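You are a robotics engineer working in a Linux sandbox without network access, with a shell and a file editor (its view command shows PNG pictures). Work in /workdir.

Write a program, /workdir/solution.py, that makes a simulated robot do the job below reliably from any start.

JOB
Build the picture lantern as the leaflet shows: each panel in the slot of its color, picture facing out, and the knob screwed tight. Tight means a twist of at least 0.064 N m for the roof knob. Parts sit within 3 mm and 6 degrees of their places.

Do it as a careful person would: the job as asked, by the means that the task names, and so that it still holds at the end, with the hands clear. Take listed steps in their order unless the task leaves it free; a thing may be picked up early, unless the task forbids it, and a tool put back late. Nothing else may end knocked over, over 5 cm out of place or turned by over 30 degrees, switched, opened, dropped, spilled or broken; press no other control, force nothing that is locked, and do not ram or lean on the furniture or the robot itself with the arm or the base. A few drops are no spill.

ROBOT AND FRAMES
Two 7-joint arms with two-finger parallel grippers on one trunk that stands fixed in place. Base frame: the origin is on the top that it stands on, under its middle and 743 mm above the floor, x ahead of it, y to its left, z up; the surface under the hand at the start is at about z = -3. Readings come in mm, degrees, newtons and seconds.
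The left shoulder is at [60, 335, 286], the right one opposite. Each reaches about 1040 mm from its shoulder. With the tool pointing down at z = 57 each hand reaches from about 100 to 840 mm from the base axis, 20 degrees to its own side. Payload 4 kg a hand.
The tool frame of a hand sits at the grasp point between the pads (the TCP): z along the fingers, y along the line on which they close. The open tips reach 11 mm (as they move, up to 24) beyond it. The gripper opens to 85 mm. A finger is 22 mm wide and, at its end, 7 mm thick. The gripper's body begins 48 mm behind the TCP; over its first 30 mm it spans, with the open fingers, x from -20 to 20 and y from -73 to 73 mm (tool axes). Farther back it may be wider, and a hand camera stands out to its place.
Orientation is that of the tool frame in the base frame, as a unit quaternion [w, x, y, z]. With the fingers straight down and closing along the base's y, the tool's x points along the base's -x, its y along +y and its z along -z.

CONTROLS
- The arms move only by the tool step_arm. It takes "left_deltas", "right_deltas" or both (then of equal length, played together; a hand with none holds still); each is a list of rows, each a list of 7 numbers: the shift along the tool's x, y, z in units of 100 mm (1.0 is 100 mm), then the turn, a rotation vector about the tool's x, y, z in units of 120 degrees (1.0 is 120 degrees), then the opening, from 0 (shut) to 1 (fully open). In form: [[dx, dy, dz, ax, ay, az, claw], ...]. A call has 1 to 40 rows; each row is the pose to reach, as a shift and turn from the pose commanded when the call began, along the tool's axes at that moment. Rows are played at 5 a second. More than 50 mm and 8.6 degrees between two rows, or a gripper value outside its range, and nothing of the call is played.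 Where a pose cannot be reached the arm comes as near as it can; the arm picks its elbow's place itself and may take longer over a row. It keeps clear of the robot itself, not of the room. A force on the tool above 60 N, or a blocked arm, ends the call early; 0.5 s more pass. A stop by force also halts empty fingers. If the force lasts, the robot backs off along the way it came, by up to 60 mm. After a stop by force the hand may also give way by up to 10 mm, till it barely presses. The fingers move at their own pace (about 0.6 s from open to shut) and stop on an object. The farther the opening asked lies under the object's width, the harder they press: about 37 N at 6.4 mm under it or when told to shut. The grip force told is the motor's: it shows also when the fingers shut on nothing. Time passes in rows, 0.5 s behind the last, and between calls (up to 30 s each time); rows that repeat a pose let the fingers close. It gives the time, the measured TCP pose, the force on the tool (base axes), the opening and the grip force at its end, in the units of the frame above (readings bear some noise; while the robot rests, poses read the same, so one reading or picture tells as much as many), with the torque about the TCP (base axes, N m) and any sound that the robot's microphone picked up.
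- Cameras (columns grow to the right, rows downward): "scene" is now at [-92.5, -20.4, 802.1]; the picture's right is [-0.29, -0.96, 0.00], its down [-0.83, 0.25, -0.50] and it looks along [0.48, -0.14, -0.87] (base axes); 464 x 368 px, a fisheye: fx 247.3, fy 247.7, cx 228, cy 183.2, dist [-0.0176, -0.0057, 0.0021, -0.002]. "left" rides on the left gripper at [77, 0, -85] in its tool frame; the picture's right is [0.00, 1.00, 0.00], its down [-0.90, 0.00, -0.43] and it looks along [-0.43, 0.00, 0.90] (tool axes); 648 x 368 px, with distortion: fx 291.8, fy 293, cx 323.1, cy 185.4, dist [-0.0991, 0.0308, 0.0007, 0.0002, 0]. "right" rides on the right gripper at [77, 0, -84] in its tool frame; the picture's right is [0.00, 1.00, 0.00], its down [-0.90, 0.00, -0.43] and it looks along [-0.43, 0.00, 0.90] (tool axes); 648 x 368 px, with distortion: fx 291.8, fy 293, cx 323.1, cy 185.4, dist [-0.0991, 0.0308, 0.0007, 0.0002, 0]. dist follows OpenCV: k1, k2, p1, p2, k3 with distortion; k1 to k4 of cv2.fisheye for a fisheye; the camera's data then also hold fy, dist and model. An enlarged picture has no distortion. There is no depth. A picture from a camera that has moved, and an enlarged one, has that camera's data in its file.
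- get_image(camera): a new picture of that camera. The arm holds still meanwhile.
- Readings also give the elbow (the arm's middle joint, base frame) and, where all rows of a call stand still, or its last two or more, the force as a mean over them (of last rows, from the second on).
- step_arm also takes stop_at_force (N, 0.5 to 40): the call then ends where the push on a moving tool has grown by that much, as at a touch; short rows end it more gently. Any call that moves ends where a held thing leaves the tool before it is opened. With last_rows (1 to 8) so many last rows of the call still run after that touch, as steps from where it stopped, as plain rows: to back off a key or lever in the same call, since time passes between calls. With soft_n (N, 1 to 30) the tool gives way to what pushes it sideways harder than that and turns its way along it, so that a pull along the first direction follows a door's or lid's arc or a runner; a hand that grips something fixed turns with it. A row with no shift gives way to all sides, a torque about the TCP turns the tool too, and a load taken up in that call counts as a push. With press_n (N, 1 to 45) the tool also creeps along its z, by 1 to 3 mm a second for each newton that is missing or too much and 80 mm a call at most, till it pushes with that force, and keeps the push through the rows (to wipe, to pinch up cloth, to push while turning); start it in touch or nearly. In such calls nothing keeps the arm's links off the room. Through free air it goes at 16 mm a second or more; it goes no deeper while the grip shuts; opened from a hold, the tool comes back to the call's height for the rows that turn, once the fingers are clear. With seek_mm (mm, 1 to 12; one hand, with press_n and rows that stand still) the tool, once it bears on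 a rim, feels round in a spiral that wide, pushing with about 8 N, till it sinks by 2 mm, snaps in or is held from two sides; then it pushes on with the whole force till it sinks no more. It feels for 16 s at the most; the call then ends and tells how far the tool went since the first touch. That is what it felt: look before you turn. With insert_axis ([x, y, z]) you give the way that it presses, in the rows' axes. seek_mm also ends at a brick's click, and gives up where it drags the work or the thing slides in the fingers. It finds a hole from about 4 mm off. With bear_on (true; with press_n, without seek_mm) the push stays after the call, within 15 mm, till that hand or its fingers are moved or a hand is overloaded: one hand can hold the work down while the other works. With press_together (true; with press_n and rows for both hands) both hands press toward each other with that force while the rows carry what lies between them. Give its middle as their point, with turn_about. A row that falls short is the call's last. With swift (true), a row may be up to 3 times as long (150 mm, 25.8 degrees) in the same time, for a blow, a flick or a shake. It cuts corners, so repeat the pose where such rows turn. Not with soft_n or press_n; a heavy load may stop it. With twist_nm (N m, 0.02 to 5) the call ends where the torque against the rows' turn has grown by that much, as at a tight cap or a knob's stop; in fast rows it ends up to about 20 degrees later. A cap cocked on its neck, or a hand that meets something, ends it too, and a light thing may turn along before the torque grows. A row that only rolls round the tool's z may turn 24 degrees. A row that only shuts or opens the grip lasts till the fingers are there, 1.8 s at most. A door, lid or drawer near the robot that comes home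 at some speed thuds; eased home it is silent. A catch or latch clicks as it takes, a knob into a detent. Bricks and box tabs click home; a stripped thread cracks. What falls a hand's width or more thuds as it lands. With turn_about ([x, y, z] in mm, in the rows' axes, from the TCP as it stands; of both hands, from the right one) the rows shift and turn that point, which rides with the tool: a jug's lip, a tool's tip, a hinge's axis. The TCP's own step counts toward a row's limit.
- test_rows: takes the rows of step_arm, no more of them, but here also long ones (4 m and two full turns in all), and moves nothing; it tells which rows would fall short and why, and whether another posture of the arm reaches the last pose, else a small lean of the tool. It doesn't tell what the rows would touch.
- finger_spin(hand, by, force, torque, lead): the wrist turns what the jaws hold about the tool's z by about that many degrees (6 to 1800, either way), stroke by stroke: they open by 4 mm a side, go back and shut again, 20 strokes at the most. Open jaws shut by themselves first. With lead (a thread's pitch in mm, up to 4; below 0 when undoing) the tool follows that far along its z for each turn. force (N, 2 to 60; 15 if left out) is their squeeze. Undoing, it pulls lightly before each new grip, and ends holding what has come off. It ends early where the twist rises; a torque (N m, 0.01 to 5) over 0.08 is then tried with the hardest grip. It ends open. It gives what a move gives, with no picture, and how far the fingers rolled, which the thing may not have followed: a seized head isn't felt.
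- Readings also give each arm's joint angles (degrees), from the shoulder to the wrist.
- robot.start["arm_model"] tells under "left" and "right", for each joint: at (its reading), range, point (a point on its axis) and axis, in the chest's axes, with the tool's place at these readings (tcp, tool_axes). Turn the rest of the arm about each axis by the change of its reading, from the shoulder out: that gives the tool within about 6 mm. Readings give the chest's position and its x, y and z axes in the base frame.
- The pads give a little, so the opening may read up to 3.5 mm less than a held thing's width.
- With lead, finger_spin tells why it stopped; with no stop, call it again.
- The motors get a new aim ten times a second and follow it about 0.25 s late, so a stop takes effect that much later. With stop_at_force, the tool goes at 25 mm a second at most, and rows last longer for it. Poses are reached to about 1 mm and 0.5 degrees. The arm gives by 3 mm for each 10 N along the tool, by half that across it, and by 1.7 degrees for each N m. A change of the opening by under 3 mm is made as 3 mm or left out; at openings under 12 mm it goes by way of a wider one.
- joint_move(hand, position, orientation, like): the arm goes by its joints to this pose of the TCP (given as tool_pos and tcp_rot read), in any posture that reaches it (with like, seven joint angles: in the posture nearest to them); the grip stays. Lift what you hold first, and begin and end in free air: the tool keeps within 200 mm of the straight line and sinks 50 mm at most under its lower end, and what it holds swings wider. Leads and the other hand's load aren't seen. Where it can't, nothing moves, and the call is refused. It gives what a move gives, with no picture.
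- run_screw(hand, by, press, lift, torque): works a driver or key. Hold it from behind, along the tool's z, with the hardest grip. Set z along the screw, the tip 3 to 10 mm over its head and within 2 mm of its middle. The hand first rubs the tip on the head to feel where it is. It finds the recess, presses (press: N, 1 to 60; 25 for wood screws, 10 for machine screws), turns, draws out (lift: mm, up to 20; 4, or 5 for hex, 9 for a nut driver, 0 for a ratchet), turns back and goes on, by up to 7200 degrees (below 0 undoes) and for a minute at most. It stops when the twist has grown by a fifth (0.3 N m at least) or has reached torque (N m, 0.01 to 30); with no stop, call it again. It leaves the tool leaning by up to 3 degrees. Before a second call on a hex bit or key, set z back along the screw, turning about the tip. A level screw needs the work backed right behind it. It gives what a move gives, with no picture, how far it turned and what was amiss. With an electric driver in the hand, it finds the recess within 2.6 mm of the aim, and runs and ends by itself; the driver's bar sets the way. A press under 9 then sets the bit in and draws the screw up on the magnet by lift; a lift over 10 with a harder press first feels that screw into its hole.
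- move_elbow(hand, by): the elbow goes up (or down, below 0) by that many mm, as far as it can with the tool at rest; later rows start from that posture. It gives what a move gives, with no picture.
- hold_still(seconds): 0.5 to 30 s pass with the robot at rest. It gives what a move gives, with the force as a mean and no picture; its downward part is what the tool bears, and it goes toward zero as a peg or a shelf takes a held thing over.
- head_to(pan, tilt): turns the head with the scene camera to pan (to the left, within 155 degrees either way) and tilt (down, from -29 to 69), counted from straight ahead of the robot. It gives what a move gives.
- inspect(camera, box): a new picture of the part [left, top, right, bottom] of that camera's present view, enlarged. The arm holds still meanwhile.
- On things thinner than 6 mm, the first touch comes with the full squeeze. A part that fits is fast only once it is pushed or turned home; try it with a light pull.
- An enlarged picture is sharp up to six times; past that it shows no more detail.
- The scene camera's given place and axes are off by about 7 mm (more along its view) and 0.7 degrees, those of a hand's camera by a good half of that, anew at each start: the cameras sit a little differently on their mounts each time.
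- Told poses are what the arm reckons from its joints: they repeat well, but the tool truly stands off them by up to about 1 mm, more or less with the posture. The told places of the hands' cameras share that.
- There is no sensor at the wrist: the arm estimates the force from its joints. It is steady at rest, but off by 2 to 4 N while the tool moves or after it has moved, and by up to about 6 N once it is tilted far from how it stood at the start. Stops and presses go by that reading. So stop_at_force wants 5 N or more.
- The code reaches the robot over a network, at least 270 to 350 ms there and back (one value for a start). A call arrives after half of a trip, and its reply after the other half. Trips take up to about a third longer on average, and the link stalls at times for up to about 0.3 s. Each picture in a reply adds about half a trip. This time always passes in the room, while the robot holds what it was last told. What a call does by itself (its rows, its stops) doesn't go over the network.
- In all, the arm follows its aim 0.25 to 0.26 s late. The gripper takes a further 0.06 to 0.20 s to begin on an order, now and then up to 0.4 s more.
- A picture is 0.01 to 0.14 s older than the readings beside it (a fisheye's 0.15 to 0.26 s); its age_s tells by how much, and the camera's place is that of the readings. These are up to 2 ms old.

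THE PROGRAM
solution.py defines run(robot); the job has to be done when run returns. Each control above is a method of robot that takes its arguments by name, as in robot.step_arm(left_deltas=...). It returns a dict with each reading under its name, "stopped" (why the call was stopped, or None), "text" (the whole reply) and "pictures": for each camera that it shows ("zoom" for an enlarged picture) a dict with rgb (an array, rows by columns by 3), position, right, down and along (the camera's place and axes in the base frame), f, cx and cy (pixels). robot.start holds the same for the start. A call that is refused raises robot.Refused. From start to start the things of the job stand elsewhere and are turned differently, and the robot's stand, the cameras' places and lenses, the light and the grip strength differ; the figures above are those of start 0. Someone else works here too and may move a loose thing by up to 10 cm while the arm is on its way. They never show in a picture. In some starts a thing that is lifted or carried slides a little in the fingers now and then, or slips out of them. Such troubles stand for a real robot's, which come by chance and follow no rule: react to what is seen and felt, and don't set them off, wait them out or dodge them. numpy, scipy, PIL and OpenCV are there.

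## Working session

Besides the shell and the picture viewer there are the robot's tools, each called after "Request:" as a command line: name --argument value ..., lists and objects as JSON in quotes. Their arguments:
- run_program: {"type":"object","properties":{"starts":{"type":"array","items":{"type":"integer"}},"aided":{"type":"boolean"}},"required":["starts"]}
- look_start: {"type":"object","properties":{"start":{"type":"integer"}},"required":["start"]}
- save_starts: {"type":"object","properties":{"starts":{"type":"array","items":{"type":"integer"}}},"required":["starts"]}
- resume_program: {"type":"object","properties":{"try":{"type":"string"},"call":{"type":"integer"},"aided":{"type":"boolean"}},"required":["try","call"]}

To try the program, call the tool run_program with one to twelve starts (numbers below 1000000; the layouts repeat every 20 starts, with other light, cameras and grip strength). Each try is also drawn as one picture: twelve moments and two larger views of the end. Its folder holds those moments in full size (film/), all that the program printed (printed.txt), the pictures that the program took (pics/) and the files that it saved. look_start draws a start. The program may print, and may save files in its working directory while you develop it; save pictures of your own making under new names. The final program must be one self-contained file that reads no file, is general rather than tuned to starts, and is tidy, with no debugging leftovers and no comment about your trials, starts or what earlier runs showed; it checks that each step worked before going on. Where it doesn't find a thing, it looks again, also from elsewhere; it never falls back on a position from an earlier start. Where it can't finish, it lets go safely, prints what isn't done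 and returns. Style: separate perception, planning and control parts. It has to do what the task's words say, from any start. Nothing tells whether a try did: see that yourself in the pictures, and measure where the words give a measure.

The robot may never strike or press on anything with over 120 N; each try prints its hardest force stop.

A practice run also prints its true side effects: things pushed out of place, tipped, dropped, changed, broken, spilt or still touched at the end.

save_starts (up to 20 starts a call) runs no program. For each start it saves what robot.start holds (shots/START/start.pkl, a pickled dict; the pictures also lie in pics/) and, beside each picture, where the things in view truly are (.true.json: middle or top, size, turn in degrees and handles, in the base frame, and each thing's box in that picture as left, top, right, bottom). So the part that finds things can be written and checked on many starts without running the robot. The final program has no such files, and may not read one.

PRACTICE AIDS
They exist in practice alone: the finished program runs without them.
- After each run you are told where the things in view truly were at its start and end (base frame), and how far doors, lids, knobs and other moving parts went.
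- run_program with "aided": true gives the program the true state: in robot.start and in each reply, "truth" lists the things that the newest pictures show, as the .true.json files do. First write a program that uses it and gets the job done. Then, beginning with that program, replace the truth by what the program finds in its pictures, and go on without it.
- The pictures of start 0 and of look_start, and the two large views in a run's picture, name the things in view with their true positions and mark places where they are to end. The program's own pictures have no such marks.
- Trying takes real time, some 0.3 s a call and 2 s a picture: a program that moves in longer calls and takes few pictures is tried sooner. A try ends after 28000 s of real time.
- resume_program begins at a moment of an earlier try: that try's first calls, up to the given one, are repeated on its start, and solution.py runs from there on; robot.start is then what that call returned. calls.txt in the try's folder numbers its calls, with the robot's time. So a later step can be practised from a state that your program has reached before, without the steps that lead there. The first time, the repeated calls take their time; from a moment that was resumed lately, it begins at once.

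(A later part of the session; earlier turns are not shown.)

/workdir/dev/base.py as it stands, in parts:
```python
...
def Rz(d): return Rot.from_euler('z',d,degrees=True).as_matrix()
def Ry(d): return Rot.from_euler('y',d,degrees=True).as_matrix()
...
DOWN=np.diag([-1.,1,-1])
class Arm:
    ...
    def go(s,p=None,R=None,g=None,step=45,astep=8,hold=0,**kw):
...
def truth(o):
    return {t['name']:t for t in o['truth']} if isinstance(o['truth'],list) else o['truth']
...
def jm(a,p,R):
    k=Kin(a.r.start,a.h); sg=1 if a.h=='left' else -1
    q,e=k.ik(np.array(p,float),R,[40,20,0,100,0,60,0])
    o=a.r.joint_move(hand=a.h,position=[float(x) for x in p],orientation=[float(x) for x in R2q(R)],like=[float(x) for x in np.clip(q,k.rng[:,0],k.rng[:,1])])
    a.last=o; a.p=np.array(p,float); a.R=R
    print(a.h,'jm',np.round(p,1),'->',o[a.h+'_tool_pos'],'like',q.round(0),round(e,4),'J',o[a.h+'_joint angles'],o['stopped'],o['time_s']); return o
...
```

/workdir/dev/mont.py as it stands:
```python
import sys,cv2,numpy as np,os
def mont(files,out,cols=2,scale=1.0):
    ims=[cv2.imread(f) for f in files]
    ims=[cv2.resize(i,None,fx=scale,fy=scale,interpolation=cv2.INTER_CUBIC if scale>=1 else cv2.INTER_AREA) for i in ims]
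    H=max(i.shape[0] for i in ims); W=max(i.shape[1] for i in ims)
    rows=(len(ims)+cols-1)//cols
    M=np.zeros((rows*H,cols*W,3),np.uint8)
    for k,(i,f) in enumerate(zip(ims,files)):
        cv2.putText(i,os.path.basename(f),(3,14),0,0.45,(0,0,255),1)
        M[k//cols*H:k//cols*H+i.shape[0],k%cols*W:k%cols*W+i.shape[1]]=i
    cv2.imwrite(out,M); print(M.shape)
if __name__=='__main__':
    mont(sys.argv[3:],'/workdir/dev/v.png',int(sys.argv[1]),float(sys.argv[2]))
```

Request:
run_program --starts '[2]' --aided true

```text
start 2: the program ran to its end; ended at 362 s after 168 calls; force stops 0; side effects: lantern knob is still touched; picture: runs/005_start2/film.png
truly, at the start (base frame, mm): tulip panel middle [406.0, -70.0, 47.0], turned -87.0 degrees; sun panel middle [389.0, 244.0, 47.0], turned -87.0 degrees; leaf panel middle [394.0, 139.0, 47.0], turned -87.0 degrees; snowflake panel middle [412.0, -175.0, 47.0], turned -87.0 degrees; battery tea light middle [238.0, 146.0, 26.0], turned -141.0 degrees; lantern roof middle [251.0, -90.0, 34.0], turned 17.0 degrees; roof knob middle [317.0, -238.0, 19.0], turned 171.0 degrees; folded yellow t-shirt middle [503.0, -402.0, 38.0], turned -86.0 degrees; folded yellow t-shirt middle [514.0, -409.0, 17.0], turned -88.0 degrees; shirts board middle [502.0, -405.0, 3.0], turned -87.0 degrees; lantern leaflet middle [618.0, 126.0, 132.0], turned -90.0 degrees; lantern board middle [332.0, 31.0, 9.0], turned -87.0 degrees; lantern base middle [282.0, 28.0, 16.0], turned -87.0 degrees; yellow t-shirt middle [437.0, 474.0, 33.0], its own corners (two of the hem, then the upper outer ends) [[447.0, 409.0, 1.0], [440.0, 457.0, 1.0], [534.0, 514.0, 0.0], [367.0, 416.0, 0.0]], the middle of its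 top edge [446.0, 553.0, 1.0], 19% lying open
truly, at the end (base frame, mm): tulip panel middle [245.0, 26.0, 51.0], turned -86.0 degrees; sun panel middle [388.0, 247.0, 47.0], turned -86.0 degrees; leaf panel middle [356.0, 74.0, 25.0], turned -10.0 degrees; snowflake panel middle [284.0, 65.0, 59.0], turned -175.0 degrees; battery tea light middle [280.0, 30.0, 39.0], turned -141.0 degrees; lantern roof middle [307.0, -43.0, 43.0], turned 94.0 degrees; roof knob middle [309.0, -44.0, 84.0], turned 173.0 degrees; lantern base middle [281.0, 29.0, 16.0], turned -86.0 degrees; lantern board middle [331.0, 32.0, 9.0], turned -86.0 degrees; yellow t-shirt middle [437.0, 474.0, 33.0], its own corners (two of the hem, then the upper outer ends) [[447.0, 409.0, 1.0], [440.0, 457.0, 1.0], [534.0, 514.0, 0.0], [367.0, 416.0, 0.0]], the middle of its top edge [446.0, 553.0, 1.0], 19% lying open; lantern leaflet middle [618.0, 126.0, 132.0], turned -90.0 degrees; folded yellow t-shirt middle [503.0, -402.0, 38.0], turned -86.0 degrees; shirts board middle [502.0, -405.0, 3.0], turned -87.0 degrees; folded yellow t-shirt middle [514.0, -409.0, 17.0], turned -88.0 degrees
0, 320] 2.82 times; it has an f, cx and cy of its own
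right go [400.  20. 250.] -> [399.4  18.9 249.8] rot err [-0.57  1.7  -0.65] F [1.4, 0.2, -0.4] w 25.6 gf 21.6 J [41.9, 25.9, -4.8, 83.8, 1.3, 68.8, 43.9] None t 330.1
right go [400.  20. 250.] -> [399.5  18.1 250.5] rot err [ 0.39  1.58 -0.42] F [0.7, -0.6, 0.6] w 25.6 gf 21.4 J [-35.2, 60.6, -72.3, 123.7, -62.0, 15.1, 139.4] None t 333.1
left go [400. 350. 330.] -> [400.3 350.3 325.2] rot err [ 0.15 -0.18  0.14] F [-0.9, 1.0, -0.2] w 26.0 gf 0.1 J [38.0, 5.0, 46.3, 99.3, -3.9, 77.4, -70.8] None t 336.2
left go [400.   66.5 367.8] -> [399.3  67.5 364. ] rot err [ 0.05 -0.3   0.25] F [0.7, -1.3, 1.5] w 26.0 gf 0.0 J [66.0, 25.1, 35.5, 69.2, -1.9, 98.0, -122.0] None t 339.2
zoom [270, 204, 378, 266] 5.94 times; it has an f, cx and cy of its own
left go [400.  132.3 328.4] -> [398.7 132.3 324. ] rot err [ 0.22 -0.2   0.29] F [0.5, -1.5, -0.4] w 26.0 gf 0.1 J [47.2, 7.2, 37.1, 100.5, -25.5, 71.9, -92.5] None t 342.5
zoom [271, 206, 379, 268] 5.93 times; it has an f, cx and cy of its own
left go [400. 350. 330.] -> [400.1 350.8 325.2] rot err [ 0.22 -0.26  0.3 ] F [1.9, -1.3, 0.3] w 26.0 gf 0.0 J [34.7, 4.9, 42.7, 99.2, -3.7, 77.5, -71.0] None t 344.9
left go [350. 420. 300.] -> [350.4 420.6 295. ] rot err [-0.   -0.34  0.46] F [2.1, -2.4, 0.8] w 26.0 gf 0.1 J [24.2, 0.1, 42.3, 108.9, 0.1, 71.4, 18.6] None t 348.0
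right go [400.  20. 250.] -> [399.8  18.1 249.9] rot err [-0.08  1.7  -0.49] F [0.9, -1.5, -3.0] w 25.6 gf 21.3 J [41.2, 26.1, -5.6, 83.5, 1.4, 69.2, 43.9] None t 351.6
right go [282.  28. 230.] -> [281.7  26.5 229.7] rot err [-0.53  1.77 -0.4 ] F [0.6, 0.1, -1.8] w 25.6 gf 21.2 J [50.3, 18.8, -9.4, 99.1, 2.7, 60.7, 32.8] None t 353.9
   TRUE {'name': 'lantern roof', 'centre': [307.0, -43.0, 43.0], 'size': [92.0, 92.0, 53.0], 'yaw': 94.0, 'tilt': 22, 'foot_top_z': [1.0, 85.0]}
right go [307. -43. 118.] -> [307.8 -41.5 115.7] rot err [-0.37  1.77 -0.4 ] F [0.7, -2.4, 0.2] w 25.6 gf 21.4 J [42.2, 24.8, -8.2, 116.3, 4.1, 37.6, 40.5] None t 356.1
zoom [208, 170, 433, 299] 2.80 times; it has an f, cx and cy of its own
right go [307. -43.  98.] -> [308.7 -40.8  95.5] rot err [-0.37  1.77 -0.4 ] F [-0.2, 0.3, -0.6] w 25.6 gf 21.3 J [42.5, 27.3, -7.8, 117.4, 4.8, 34.0, 40.0] None t 361.5
   TEXT: ["right joints allow a turn about the tool's z of: [290.0, -200.0]"]
   TRUE {'name': 'roof knob', 'centre': [309.0, -44.0, 84.0], 'size': [26.0, 26.0, 24.0], 'yaw': 173.0, 'tilt': 1, 'foot_top_z': [72.0, 96.0]}
```

```bash
cd /workdir/runs/005_start2; sed -e 's/ J \[[^]]*\]//' -e "s/'size': \[[^]]*\], //" -e "s/\"[a-z]* joints allow[^\"]*\",\?//" printed.txt | cut -c1-330 | head -135
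```

```text
right jm [ 350 -420  300] -> [350.4, -420.4, 299.7] like [-17.   1.   0. 107.   0.  72.  17.] 0.0 None 7.2
left jm [300 220 200] -> [300.0, 220.0, 200.2] like [ 24.   3.   0. 126.   0.  51.  21.] 0.0 None 14.4
left go [238. 146.  80.] -> [237.5 146.3  80. ] rot err [ 0.17 -0.19  0.03] F [0.1, 0.9, 0.6] w 59.2 gf 0.1 None t 16.1
   TRUE {'name': 'battery tea light', 'centre': [238.0, 146.0, 26.0], 'yaw': -141.0, 'tilt': 0, 'foot_top_z': [7.0, 44.0]}
left go [238.  146.   38.5] -> [237.9 146.2  38.1] rot err [-0.09 -0.21  0.03] F [2.5, -0.1, 1.9] w 59.2 gf 0.1 None t 17.8
left go [238.  146.   38.5] -> [237.7 146.5  38.3] rot err [-0.04 -0.11  0.03] F [2.1, -0.9, 2.7] w 35.6 gf 16.6 None t 19.7
left go [238. 146. 200.] -> [238.  146.7 199.9] rot err [-0.04 -0.11  0.03] F [0.1, -0.6, -1.2] w 35.2 gf 16.7 None t 21.4
left go [400. -20. 250.] -> [400.7 -20.  250.2] rot err [-0.16 -0.16 -0.16] F [2.0, -0.8, 1.5] w 35.2 gf 16.8 None t 23.5
left go [400. -20. 250.] -> [400.3 -19.7 250.5] rot err [ 0.25  0.01 -0.22] F [0.5, -0.4, 0.7] w 35.2 gf 16.6 None t 26.2
right go [ 400. -350.  330.] -> [ 399.9 -349.7  329.9] rot err [-0.01  0.16 -0.23] F [1.5, -0.6, -1.0] w 85.2 gf 0.1 None t 29.3
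right go [400.  -68.4 367.1] -> [399.5 -68.  367.5] rot err [0.14 0.11 0.18] F [1.2, -0.8, -0.9] w 85.2 gf 0.1 None t 31.7
zoom [258, 196, 387, 270] 4.96 times; it has an f, cx and cy of its own
right go [ 400.  -134.1  327.7] -> [ 399.9 -134.6  328. ] rot err [ 0.19 -0.2   0.13] F [1.8, -1.0, -1.4] w 85.2 gf 0.2 None t 34.2
zoom [259, 196, 387, 270] 4.98 times; it has an f, cx and cy of its own
right go [ 400. -350.  330.] -> [ 399.8 -348.8  329.1] rot err [ 0.    0.   -0.23] F [1.4, 0.0, -0.1] w 85.2 gf 0.1 None t 37.4
right go [ 350. -420.  300.] -> [ 350.4 -419.8  299.8] rot err [ 0.11 -0.   -0.  ] F [2.2, -0.2, -0.7] w 85.2 gf 0.1 None t 40.3
left go [400. -20. 250.] -> [400.5 -19.6 251.7] rot err [ 0.32 -0.   -0.16] F [1.5, 0.7, 0.1] w 35.2 gf 16.9 None t 43.0
left go [282.   28.   86.5] -> [281.9  28.8  86.7] rot err [-0.04 -0.11  0.03] F [1.6, 0.1, 2.3] w 35.2 gf 17.3 None t 45.1
zoom [138, 89, 508, 301] 1.67 times; it has an f, cx and cy of its own
left go [282.   28.   61.5] -> [282.1  27.9  61.2] rot err [ 0.06 -0.15  0.13] F [1.4, -0.8, 1.1] w 35.2 gf 16.7 None t 46.8
zoom [144, 118, 502, 323] 1.72 times; it has an f, cx and cy of its own
left go [282.   28.   46.5] -> [282.3  28.1  51.4] rot err [ 0.06 -0.15  0.13] F [0.7, 0.2, 1.6] w 35.2 gf 16.8 stopped in row 14 (left hand): the force on the tool changed by as much as was asked; the commanded pose now lies on the row's line, as far along as the tool got t 50.9
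   TEXT: [ "stopped in row 14 (left hand): the force on the tool changed by as much as was asked; the commanded pose now lies on the row's line, as far along as the tool got"]
   TRUE {'name': 'battery tea light', 'centre': [282.0, 28.0, 39.0], 'yaw': -144.0, 'tilt': 0, 'foot_top_z': [20.0, 57.0]}
seek -> [280.8  30.1  50.7] [1.8, -2.0, 6.9] 68.8
   TEXT: [ 'the left tool went since the first touch: [-1.4, 2.2, -0.6]']
   TRUE {'name': 'battery tea light', 'centre': [281.0, 30.0, 39.0], 'yaw': -142.0, 'tilt': 0, 'foot_top_z': [20.0, 57.0]}
left go [280.8  30.1  50.7] -> [280.7  30.1  50.6] rot err [-0.1   0.66 -3.19] F [2.2, 0.4, 0.9] w 47.2 gf 0.1 None t 71.2
left go [280.8  30.1 170.7] -> [279.9  32.4 167.7] rot err [-0.08  0.4  -3.19] F [0.3, 0.4, 0.5] w 47.2 gf 0.0 None t 72.7
   TRUE {'name': 'battery tea light', 'centre': [281.0, 29.0, 39.0], 'yaw': -142.0, 'tilt': 0, 'foot_top_z': [20.0, 57.0]}
left go [280.8  30.1 220. ] -> [280.8  32.7 216.8] rot err [-0.23  0.23 -2.86] F [0.9, 0.0, -1.4] w 30.4 gf 0.0 None t 75.4
left go [399.2 139.3 146.9] -> [393.4 147.8 143.3] rot err [-0.08 -0.17 -3.16] F [0.7, -1.9, 1.4] w 30.4 gf 0.1 None t 78.6
zoom [191, 135, 470, 295] 2.24 times; it has an f, cx and cy of its own
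left go [396.2 139.1  88.9] -> [390.  147.4  85. ] rot err [-0.08 -0.16 -2.83] F [-0.6, 1.1, 2.3] w 30.4 gf 0.0 None t 80.4
left go [396.2 139.1  88.9] -> [393.1 147.6  86.3] rot err [-0.89 -0.17 -2.59] F [3.5, -0.7, 1.8] w 4.4 gf 18.5 None t 81.7
left go [397.4 139.2 111.9] -> [391.  147.3 108.8] rot err [ 0.   -0.08 -2.84] F [1.6, -0.2, -1.7] w 4.0 gf 18.2 None t 83.2
left go [396.1 139.1 210. ] -> [390.3 148.1 206.9] rot err [ 0.08 -0.08 -3.  ] F [1.5, 1.7, -0.4] w 4.0 gf 18.3 None t 84.8
   TRUE {'name': 'leaf panel', 'centre': [391.0, 140.0, 168.0], 'yaw': -84.0, 'tilt': 1, 'foot_top_z': [128.0, 209.0]}
left go [318.   29.9 210. ] -> [369.2 114.5 207. ] rot err [ -0.12  -0.12 -66.8 ] F [0.9, 0.7, -0.2] w 0.0 gf 16.2 stopped in row 4 (left hand): the held thing left the tool; the commanded pose is now the measured one t 87.9
left go [369.2 114.5 207. ] -> [369.3 114.4 206.8] rot err [0.08 0.08 0.25] F [1.4, -0.3, 1.1] w 0.0 gf 16.1 None t 92.8
left go [318.   29.9 112. ] -> [317.4  30.  112.1] rot err [0.16 0.   0.  ] F [2.0, -0.7, 2.7] w 0.0 gf 16.1 None t 94.6
   TRUE {'name': 'leaf panel', 'centre': [337.0, 70.0, 22.0], 'yaw': -12.0, 'tilt': 85, 'foot_top_z': [7.0, 38.0]}
left go [318.   29.9  87. ] -> [318.   29.6  87.5] rot err [0.08 0.08 0.  ] F [0.4, -1.6, 2.5] w 0.0 gf 16.0 None t 101.8
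   TEXT: []
   TRUE {'name': 'leaf panel', 'centre': [337.0, 70.0, 22.0], 'yaw': -12.0, 'tilt': 85, 'foot_top_z': [7.0, 38.0]}
seek -> [319.2  26.6  53.1] [2.7, 0.6, 7.9] 121.7
   TEXT: [ 'the left tool went since the first touch: [1.1, -3.2, 0.0]']
   TRUE {'name': 'leaf panel', 'centre': [340.0, 67.0, 27.0], 'yaw': -12.0, 'tilt': 90, 'foot_top_z': [25.0, 29.0]}
left go [319.2  26.6  53.1] -> [319.7  26.4  53.5] rot err [-0.16 -0.17 -0.73] F [3.5, 1.8, 2.1] w 25.6 gf 0.1 None t 124.1
left go [319.2  26.6 113.1] -> [317.4  26.6 111. ] rot err [-0.07 -0.25 -0.24] F [2.1, -0.1, -0.8] w 26.0 gf 0.1 None t 125.4
   TRUE {'name': 'leaf panel', 'centre': [337.0, 65.0, 23.0], 'yaw': -15.0, 'tilt': 84, 'foot_top_z': [7.0, 38.0]}
left go [319.2  26.6 220. ] -> [317.8  26.3 217.2] rot err [-0.   -0.11 -0.11] F [2.1, -0.7, -1.6] w 30.0 gf 0.0 None t 129.1
left go [394.2 244.3 146.9] -> [392.9 244.4 143.3] rot err [-0.24 -0.09  0.16] F [0.9, -2.1, -0.6] w 30.0 gf 0.0 None t 132.1
zoom [177, 118, 463, 282] 2.19 times; it has an f, cx and cy of its own
left go [391.2 244.1  88.9] -> [385.3 244.   88.1] rot err [-0.81 -0.18 -0.  ] F [-5.6, -1.5, 8.4] w 38.8 gf 4.9 None t 134.0
left go [391.2 244.1  88.9] -> [385.2 244.   87.1] rot err [-0.48 -0.17 -0.  ] F [-6.1, -1.5, 8.8] w 38.4 gf 5.3 None t 139.8
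left go [392.4 244.2 111.9] -> [391.5 244.3 110.9] rot err [ 0.   -0.16 -0.17] F [-0.4, 0.6, 5.0] w 0.0 gf 16.0 None t 141.8
left go [391.1 244.1 210. ] -> [390.  244.1 207.7] rot err [-0.08  0.08 -0.08] F [1.1, 0.4, 0.6] w 0.0 gf 16.1 None t 143.5
   TRUE {'name': 'sun panel', 'centre': [387.0, 245.0, 47.0], 'yaw': -86.0, 'tilt': 7, 'foot_top_z': [7.0, 87.0]}
left go [283.9  -8.  210. ] -> [281.9  -8.2 206.8] rot err [-0.12 -0.32 -0.16] F [1.7, -2.9, -0.5] w 0.0 gf 16.3 None t 147.1
left go [283.9  -8.  210. ] -> [282.4  -7.4 207. ] rot err [ 0.23  0.01 -0.32] F [1.1, 0.5, 1.4] w 0.0 gf 16.0 None t 149.2
left go [283.9  -8.  112. ] -> [282.9  -8.1 108.5] rot err [ 0.34  0.01 -0.21] F [0.5, -0.7, 1.8] w 0.0 gf 15.6 None t 150.6
   TRUE {'name': 'sun panel', 'centre': [387.0, 245.0, 47.0], 'yaw': -86.0, 'tilt': 7, 'foot_top_z': [7.0, 87.0]}
left go [283.9  -8.   87. ] -> [282.2  -7.5  84.2] rot err [ 0.23  0.01 -0.09] F [0.8, -1.0, 2.2] w 0.0 gf 16.1 None t 157.7
   TEXT: []
   TRUE {'name': 'sun panel', 'centre': [387.0, 245.0, 47.0], 'yaw': -86.0, 'tilt': 7, 'foot_top_z': [7.0, 87.0]}
seek -> [284.   -9.8  49.3] [2.4, 4.8, 8.9] 177.7
   TEXT: [ 'the left tool went since the first touch: [1.9, -1.7, 0.0]']
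   TRUE {'name': 'sun panel', 'centre': [387.0, 245.0, 47.0], 'yaw': -86.0, 'tilt': 7, 'foot_top_z': [7.0, 87.0]}
left go [284.   -9.8  49.3] -> [284.3 -11.7  50.6] rot err [-0.34 -0.01 -0.69] F [0.7, -3.1, 1.6] w 25.6 gf 0.1 None t 180.2
left go [284.   -9.8 109.3] -> [282.7 -10.2 106.5] rot err [-0.23 -0.01  0.23] F [1.2, -1.7, -1.1] w 26.0 gf 0.1 None t 181.5
   TRUE {'name': 'sun panel', 'centre': [387.0, 246.0, 47.0], 'yaw': -86.0, 'tilt': 7, 'foot_top_z': [7.0, 87.0]}
left go [350. 420. 300.] -> [350.1 419.4 294.3] rot err [-0.11 -0.34  0.34] F [1.4, -0.8, 1.3] w 26.0 gf 0.0 None t 185.9
right go [ 350. -420.  220.] -> [ 350.1 -420.6  220.9] rot err [0.   0.   0.23] F [2.1, 0.8, -0.7] w 30.0 gf 0.1 None t 188.4
right go [ 417.2 -174.7  146.9] -> [ 417.8 -174.3  147.4] rot err [ 0.08 -0.08  0.16] F [-0.4, -0.5, -0.5] w 30.0 gf 0.0 None t 191.7
zoom [182, 118, 461, 278] 2.25 times; it has an f, cx and cy of its own
right go [ 414.2 -174.9   88.9] -> [ 415.3 -174.9   88.8] rot err [ 0.08 -0.07  0.33] F [1.4, 0.3, 0.0] w 30.0 gf 0.0 None t 193.6
right go [ 414.2 -174.9   88.9] -> [ 415.6 -175.1   89.2] rot err [-0.16 -0.    0.16] F [2.9, -0.2, 0.4] w 4.0 gf 18.4 None t 195.1
right go [ 415.4 -174.8  111.9] -> [ 415.7 -175.   112.7] rot err [-0.    0.01  0.41] F [2.9, -1.9, -0.4] w 4.0 gf 18.5 None t 196.6
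right go [ 414.1 -174.9  210. ] -> [ 414.8 -175.7  211.4] rot err [0.24 0.25 0.25] F [1.6, 0.1, -0.3] w 4.0 gf 17.8 None t 198.2
   TRUE {'name': 'snowflake panel', 'centre': [414.0, -173.0, 169.0], 'yaw': -87.0, 'tilt': 0, 'foot_top_z': [129.0, 209.0]}
right go [280.1  64.  210. ] -> [281.   64.1 211. ] rot err [0.1  0.05 0.1 ] F [2.1, 0.4, 0.0] w 4.0 gf 18.4 None t 201.6
right go [280.1  64.  210. ] -> [281.5  63.7 210.6] rot err [ 0.11  0.12 -0.09] F [0.8, 1.0, -0.3] w 4.0 gf 18.8 None t 203.7
right go [280.1  64.  112. ] -> [281.9  64.  112.3] rot err [0.11 0.12 0.02] F [1.5, -0.2, 0.1] w 4.0 gf 17.8 None t 205.2
   TRUE {'name': 'snowflake panel', 'centre': [284.0, 64.0, 71.0], 'yaw': -177.0, 'tilt': 0, 'foot_top_z': [31.0, 111.0]}
right go [280.1  64.   87. ] -> [281.5  64.4 111.2] rot err [0.11 0.   0.02] F [0.8, 0.2, 0.7] w 4.0 gf 18.9 stopped in row 6 (right hand): the force on the tool changed by as much as was asked; the commanded pose now lies on the row's line, as far along as the tool got t 208.4
   TEXT: [ "stopped in row 6 (right hand): the force on the tool changed by as much as was asked; the commanded pose now lies on the row's line, as far along as the tool got"]
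   TRUE {'name': 'snowflake panel', 'centre': [284.0, 65.0, 69.0], 'yaw': -177.0, 'tilt': 0, 'foot_top_z': [29.0, 109.0]}
seek -> [281.5  63.1 107. ] [1.6, 0.6, 6.5] 226.6
   TEXT: [ 'the right tool went since the first touch: [-0.3, -1.2, -3.8]']
   TRUE {'name': 'snowflake panel', 'centre': [286.0, 64.0, 67.0], 'yaw': -178.0, 'tilt': 6, 'foot_top_z': [24.0, 110.0]}
right go [281.5  63.1 107. ] -> [281.5  63.2 107.1] rot err [0.21 0.69 0.92] F [1.3, -0.1, -0.7] w 26.0 gf 0.2 None t 228.8
right go [281.5  63.1 167. ] -> [279.4  61.5 163.8] rot err [0.22 0.24 0.34] F [0.4, -0.2, -0.7] w 26.0 gf 0.0 None t 230.3
   TRUE {'name': 'snowflake panel', 'centre': [281.0, 65.0, 60.0], 'yaw': -176.0, 'tilt': 20, 'foot_top_z': [11.0, 108.0]}
right go [281.5  63.1 220. ] -> [279.5  61.4 216. ] rot err [-0.11  0.11  0.34] F [3.6, 1.0, 0.4] w 30.0 gf 0.0 None t 232.1
right go [411.2 -69.7 146.9] -> [408.9 -72.6 143.4] rot err [-0.08 -0.08  0.33] F [0.4, 1.2, -0.2] w 30.0 gf 0.1 None t 235.4
zoom [183, 114, 470, 279] 2.19 times; it has an f, cx and cy of its own
right go [408.2 -69.9  88.9] -> [405.1 -72.   85.2] rot err [-0.08 -0.07  0.41] F [2.1, -0.4, -0.9] w 30.0 gf 0.0 None t 237.2
right go [408.2 -69.9  88.9] -> [406.9 -72.3  85.8] rot err [-0.56 -0.09  0.33] F [4.2, -0.8, 0.1] w 4.0 gf 17.9 None t 238.7
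right go [409.4 -69.8 111.9] -> [406.2 -72.2 108. ] rot err [-0.08 -0.07  0.49] F [0.6, -0.4, -1.3] w 4.0 gf 17.8 None t 240.2
right go [408.1 -69.9 210. ] -> [405.1 -72.1 206.8] rot err [0.16 0.   0.41] F [1.3, 0.0, -0.5] w 4.0 gf 17.9 None t 241.8
   TRUE {'name': 'tulip panel', 'centre': [405.0, -69.0, 168.0], 'yaw': -87.0, 'tilt': 0, 'foot_top_z': [128.0, 208.0]}
right go [246.   26.1 210. ] -> [243.3  25.1 206.3] rot err [ 0.08 -0.08  0.49] F [1.4, -0.9, -0.3] w 4.0 gf 18.5 None t 244.8
right go [246.   26.1 210. ] -> [244.1  24.8 206. ] rot err [0.16 0.   0.49] F [1.4, -0.9, -0.3] w 4.0 gf 17.9 None t 245.9
right go [246.   26.1 112. ] -> [244.1  24.9 107.9] rot err [0.16 0.   0.41] F [0.8, -0.1, -0.6] w 4.0 gf 17.9 None t 247.3
   TRUE {'name': 'tulip panel', 'centre': [244.0, 28.0, 66.0], 'yaw': -87.0, 'tilt': 1, 'foot_top_z': [25.0, 106.0]}
right go [246.   26.1  87. ] -> [244.5  25.1 107.8] rot err [0.16 0.   0.49] F [1.3, -1.2, 0.2] w 4.0 gf 17.7 stopped in row 5 (right hand): the force on the tool changed by as much as was asked; the commanded pose now lies on the row's line, as far along as the tool got t 250.3
   TEXT: [ "stopped in row 5 (right hand): the force on the tool changed by as much as was asked; the commanded pose now lies on the row's line, as far along as the tool got"]
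   TRUE {'name': 'tulip panel', 'centre': [244.0, 29.0, 66.0], 'yaw': -87.0, 'tilt': 1, 'foot_top_z': [25.0, 106.0]}
seek -> [241.2  22.7  93.3] [0.7, -1.3, 0.4] 261.3
   TEXT: [ 'the right tool went since the first touch: [-3.2, -2.5, -14.5]', 'stopped in row 2 (right hand): it sank and bears again, or is held from two sides; the commanded pose is now the measured one']
   TRUE {'name': 'tulip panel', 'centre': [241.0, 26.0, 51.0], 'yaw': -86.0, 'tilt': 0, 'foot_top_z': [11.0, 91.0]}
right go [241.2  22.7  93.3] -> [241.2  22.7  93.2] rot err [-0.57 -0.1  -1.21] F [0.7, -0.7, -0.4] w 26.0 gf 0.1 None t 263.3
right go [241.2  22.7 153.3] -> [240.7  22.7 153.8] rot err [-0.57  0.07 -1.21] F [1.4, -0.2, -1.7] w 26.0 gf 0.1 None t 264.6
   TRUE {'name': 'tulip panel', 'centre': [242.0, 26.0, 51.0], 'yaw': -86.0, 'tilt': 1, 'foot_top_z': [11.0, 91.0]}
right go [251. -90. 200.] -> [252.5 -90.3 200.8] rot err [-0.57  0.07 -1.21] F [0.8, 1.3, -2.1] w 50.8 gf 0.0 None t 266.9
right go [251. -90. 130.] -> [252.4 -89.9 129.6] rot err [-0.35  0.76 -0.95] F [1.1, 0.3, 2.3] w 50.8 gf 0.1 None t 269.7
   TRUE {'name': 'lantern roof', 'centre': [247.0, -90.0, 34.0], 'yaw': 18.0, 'tilt': 0, 'foot_top_z': [7.0, 60.0]}
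zoom [166, 93, 473, 270] 2.03 times; it has an f, cx and cy of its own
right go [247. -90. 130.] -> [249.2 -89.9 129.8] rot err [-0.24  0.77 -1.11] F [1.1, -1.1, 1.6] w 50.8 gf 0.0 None t 271.9
right go [247. -90.  65.] -> [249.7 -89.6  64.9] rot err [-0.33  0.64 -1.11] F [1.7, -0.3, 0.3] w 50.8 gf 0.0 None t 273.2
right go [247. -90.  65.] -> [249.8 -89.6  65.4] rot err [-0.35  0.76 -1.11] F [1.8, -0.5, 0.0] w 26.0 gf 18.9 None t 274.7
right go [247. -90. 235.] -> [248.2 -90.2 235.8] rot err [-0.24  0.77 -1.11] F [1.4, 0.3, -0.6] w 26.0 gf 18.2 None t 276.4
   TRUE {'name': 'lantern roof', 'centre': [246.0, -91.0, 204.0], 'yaw': 19.0, 'tilt': 0, 'foot_top_z': [177.0, 230.0]}
right go [400.  20. 250.] -> [398.6  23.1 250.6] rot err [-0.57 -0.08 -1.13] F [0.5, -0.1, -1.7] w 26.0 gf 18.2 None t 279.8
right go [400.  20. 250.] -> [398.8  23.2 251.8] rot err [ 0.72  0.01 -0.88] F [1.1, -2.2, -3.0] w 26.0 gf 18.5 None t 282.6
left go [400. 350. 330.] -> [399.9 350.9 325.1] rot err [ 0.24 -0.1   0.55] F [0.5, 0.3, -0.1] w 26.0 gf 0.0 None t 286.4
left go [400.   82.5 362. ] -> [399.5  84.4 358.6] rot err [-0.04 -0.21  0.32] F [2.0, -1.1, 0.6] w 26.0 gf 0.1 None t 289.3
zoom [215, 174, 432, 299] 2.91 times; it has an f, cx and cy of its own
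left go [400.  148.2 322.6] -> [398.6 148.  318.6] rot err [ 0.43 -0.12  0.09] F [1.0, 0.4, 1.4] w 26.0 gf 0.1 None t 292.5
zoom [217, 174, 434, 299] 2.91 times; it has an f, cx and cy of its own
left go [400. 350. 330.] -> [400.2 350.1 325.4] rot err [ 0.07 -0.09  0.39] F [1.7, -1.6, -0.4] w 26.0 gf 0.0 None t 295.1
left go [350. 420. 300.] -> [349.9 420.  295.2] rot err [-0.23 -0.34  0.46] F [2.4, -1.9, 1.2] w 26.0 gf 0.0 None t 298.2
right go [400.  20. 250.] -> [399.2  23.9 252.5] rot err [-0.57 -0.08 -1.46] F [0.8, -0.6, -0.6] w 26.0 gf 18.4 None t 301.1
right go [282.  28. 230.] -> [280.4  29.  230.7] rot err [-0.64 -0.18 -0.97] F [1.0, 0.1, -1.4] w 26.0 gf 18.3 None t 302.6
```

View /workdir/runs/005_start2/film.png

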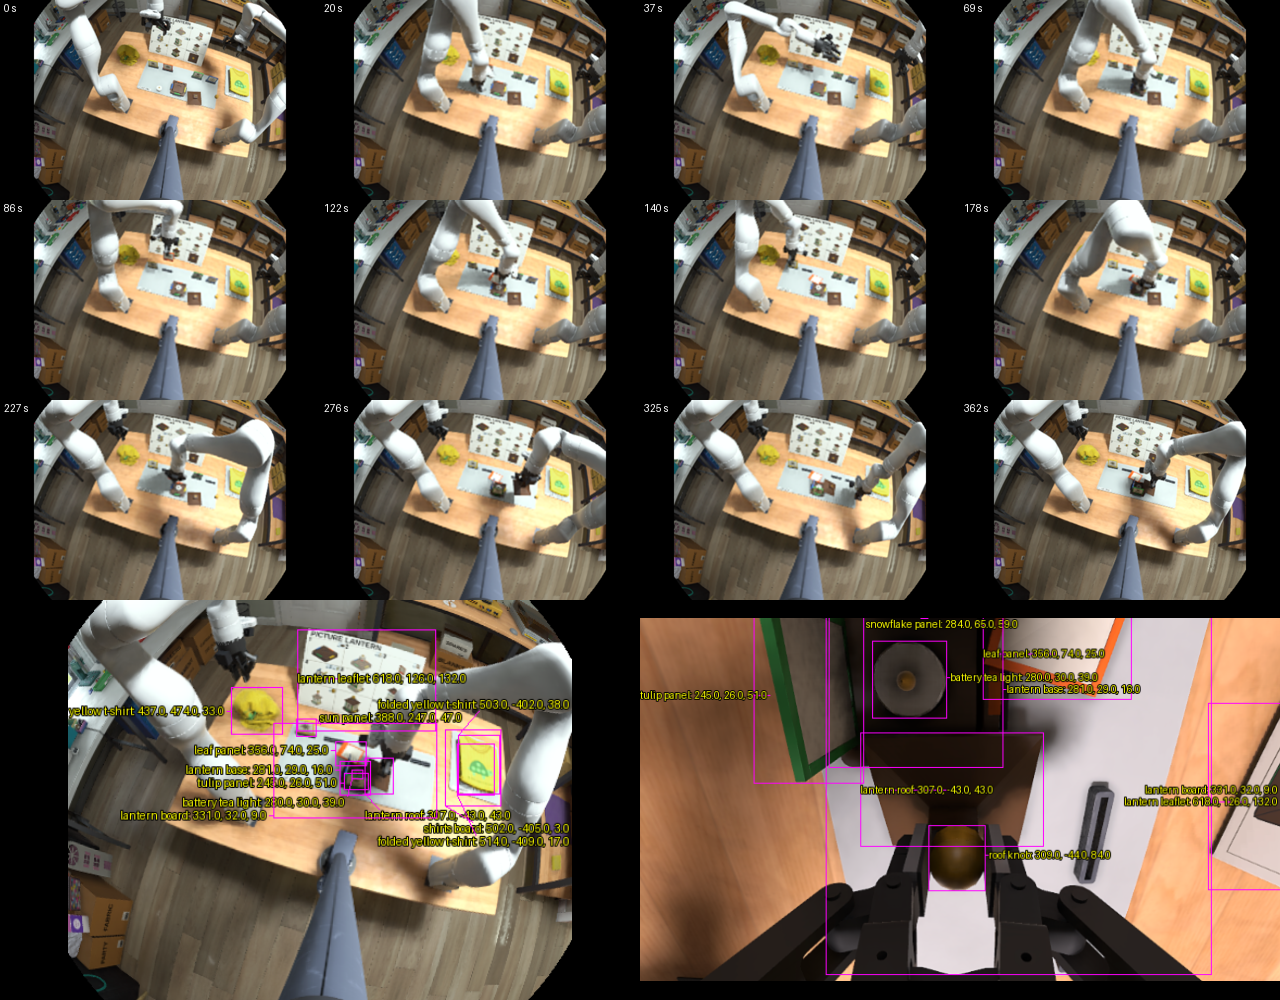

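```bash
cd /workdir/runs/005_start2/pics; ls *zoom.png | wc -l; python3 /workdir/dev/mont.py 3 0.95 $(ls *zoom.png | head -12); cp /workdir/dev/v.png /workdir/dev/v2.png;  python3 /workdir/dev/mont.py 3 0.95 $(ls *zoom.png | tail -n +13)
```

```text
24
(1412, 1848, 3)
(1412, 1848, 3)
```

View /workdir/dev/v2.png

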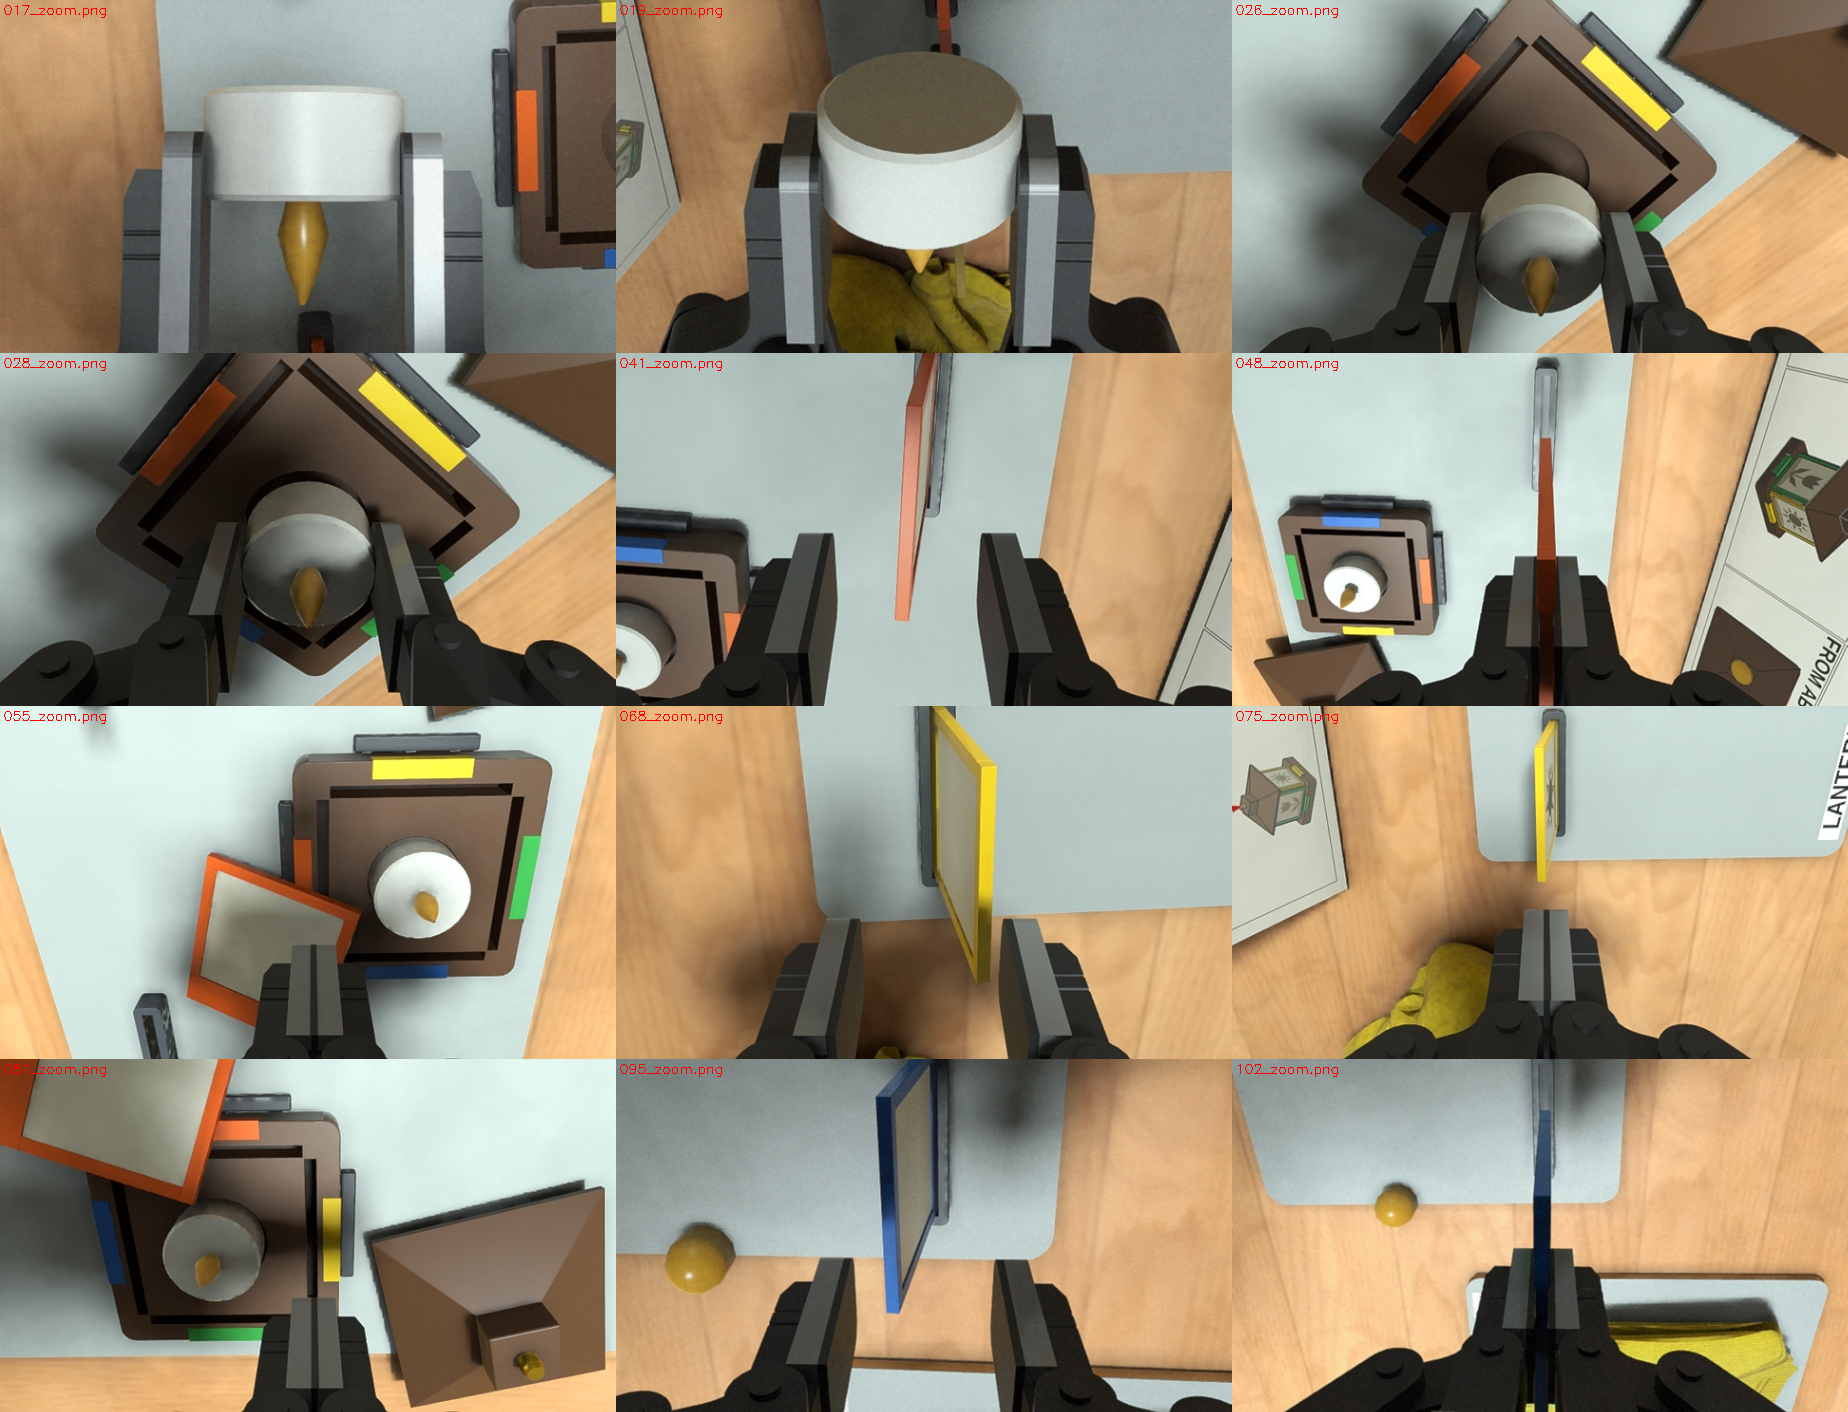

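View /workdir/dev/v.png

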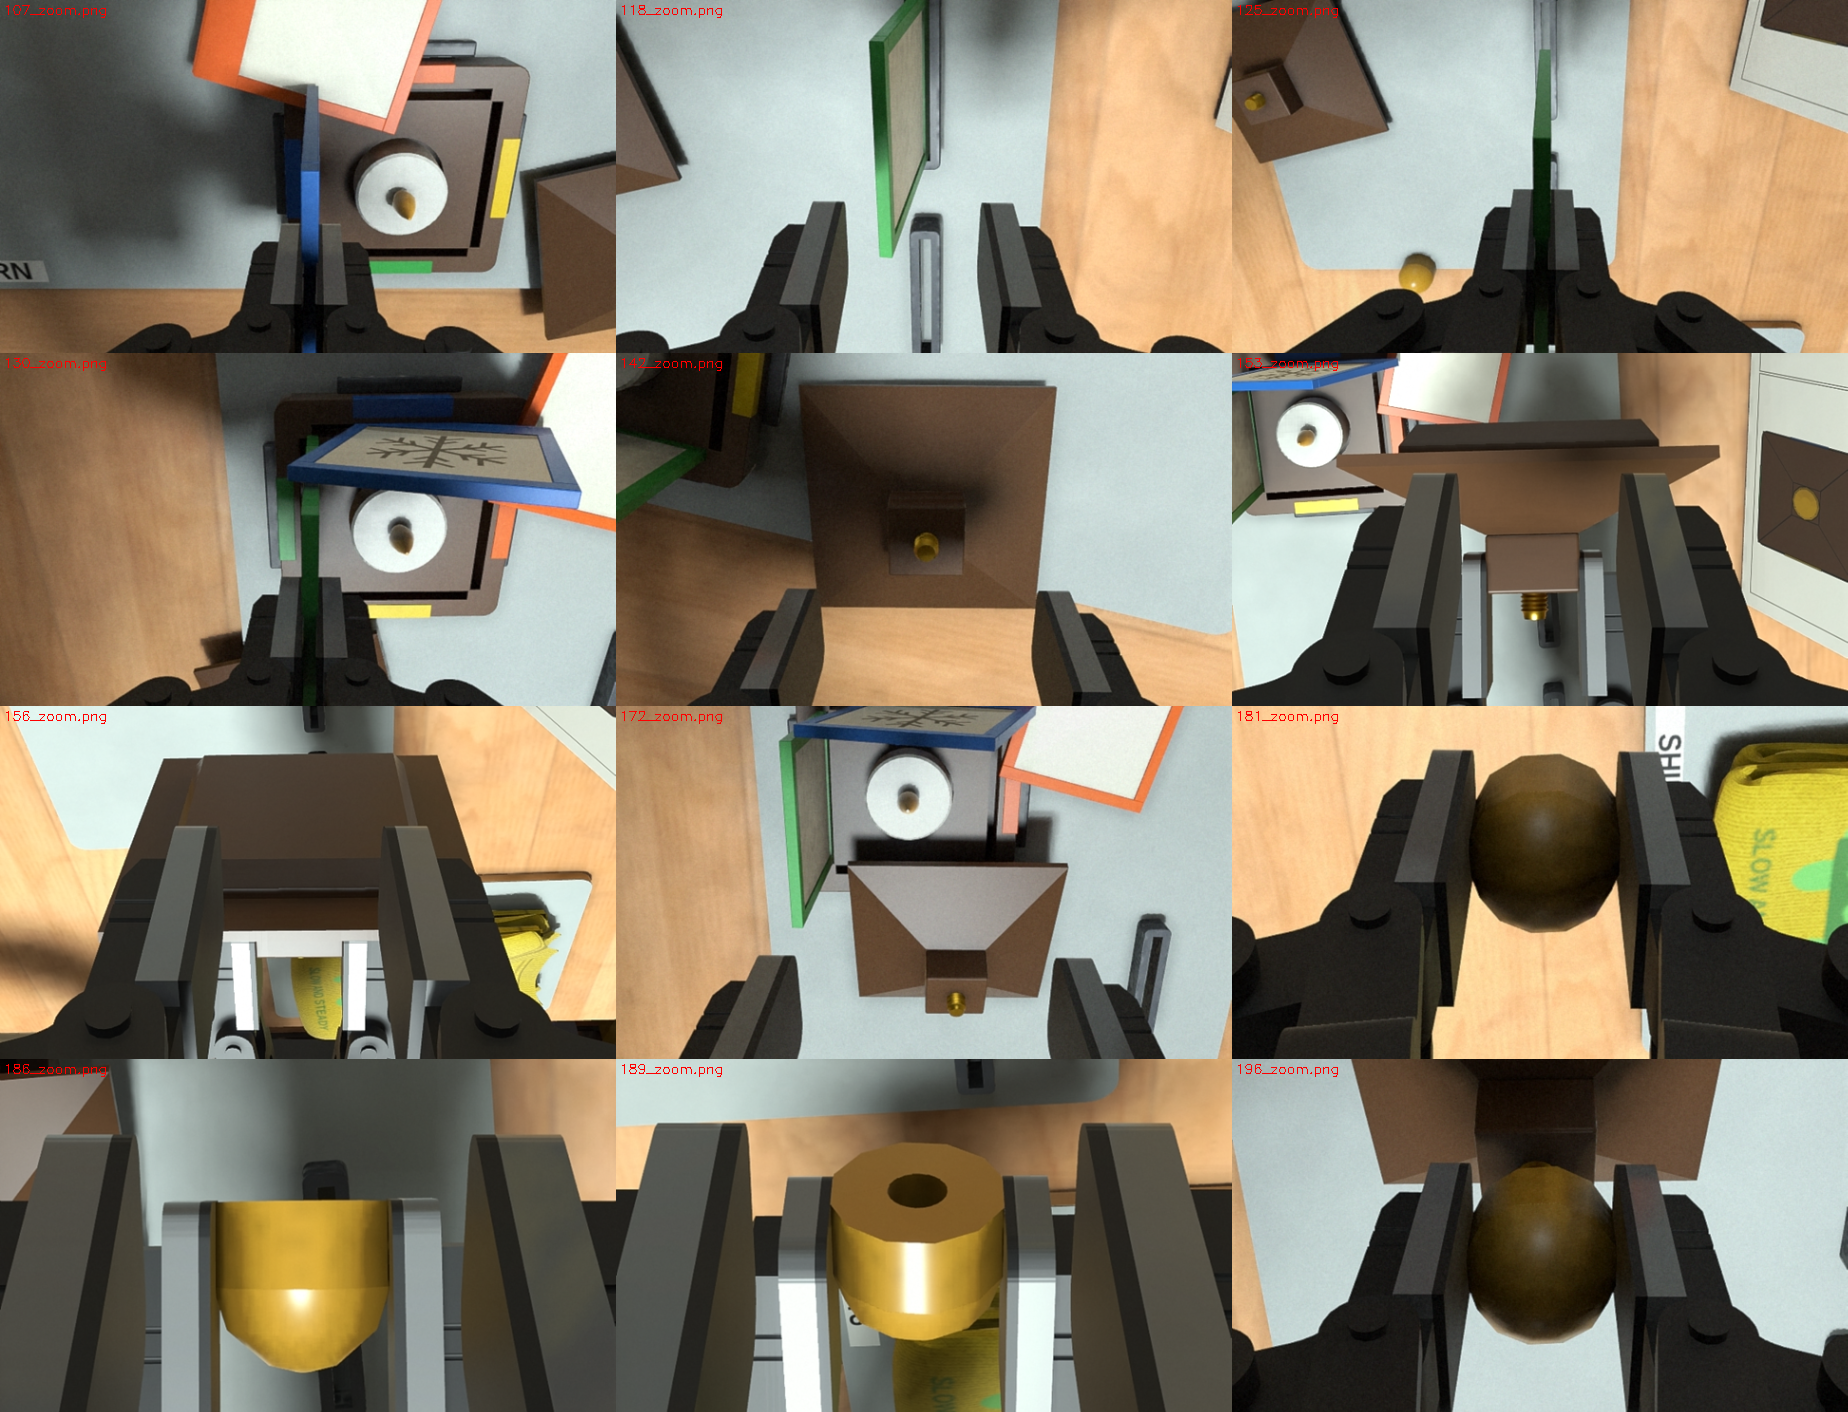

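```bash
cd /workdir; cat dev/base.py > solution.py; cat >> solution.py <<'EOF'
def run(robot):
    L=Arm(robot,'left'); R=Arm(robot,'right'); T=truth(robot.start)
    jm(R,[350,-380,300],Rz(-180)@DOWN)
    jm(L,[300,400,300],Rz(180)@DOWN)
    robot.head_to(pan=0,tilt=66); robot.get_image(camera='scene')
    # mast
    for p,psi,t in (([330,0,330],-180,30),([330,0,330],-180,55),([250,-200,330],-220,50),([250,-200,200],-220,25)):
        R.go(p,Rz(psi)@DOWN@Ry(-t)); robot.get_image(camera='right')
    R.go([350,-380,300],Rz(-180)@DOWN)
    for p,psi,t in (([230,230,330],225,50),([230,230,200],225,25)):
        L.go(p,Rz(psi)@DOWN@Ry(-t)); robot.get_image(camera='left')
    # left gripper from the right camera
    L.go([380,200,200],Rz(180)@DOWN)
    R.go([380,-150,210],Rz(-270)@DOWN); R.go([380,-60,210],Rz(-270)@DOWN@Ry(-64))
    for psi,g in ((180,1),(90,1),(90,0.5),(90,0.3),(90,0.05),(270,0.05)):
        L.go(R=Rz(180)@DOWN,g=g); L.go(R=Rz(psi)@DOWN); robot.inspect(camera='right',box=[130,60,518,282])
    # own fingers over the board
    L.go([220,290,60],Rz(180)@DOWN)
    for g in (1,0.6,0.35):
        L.go(g=g); robot.inspect(camera='left',box=[130,146,518,368])
    o=robot.test_rows(left_deltas=[[0,0,-1,0,0,0,1],[0,0,-1,0,0,1.2,1],[-1.5,0,-1,0,0,1.9,1]]); print(o['text'],{k:v for k,v in o.items() if k not in ('truth','text')})
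    o=robot.test_rows(left_deltas=[[0,0,-1,0,0,0,1]]); print(o['text'],o['stopped'])
EOF
```

```text
(no output)
```

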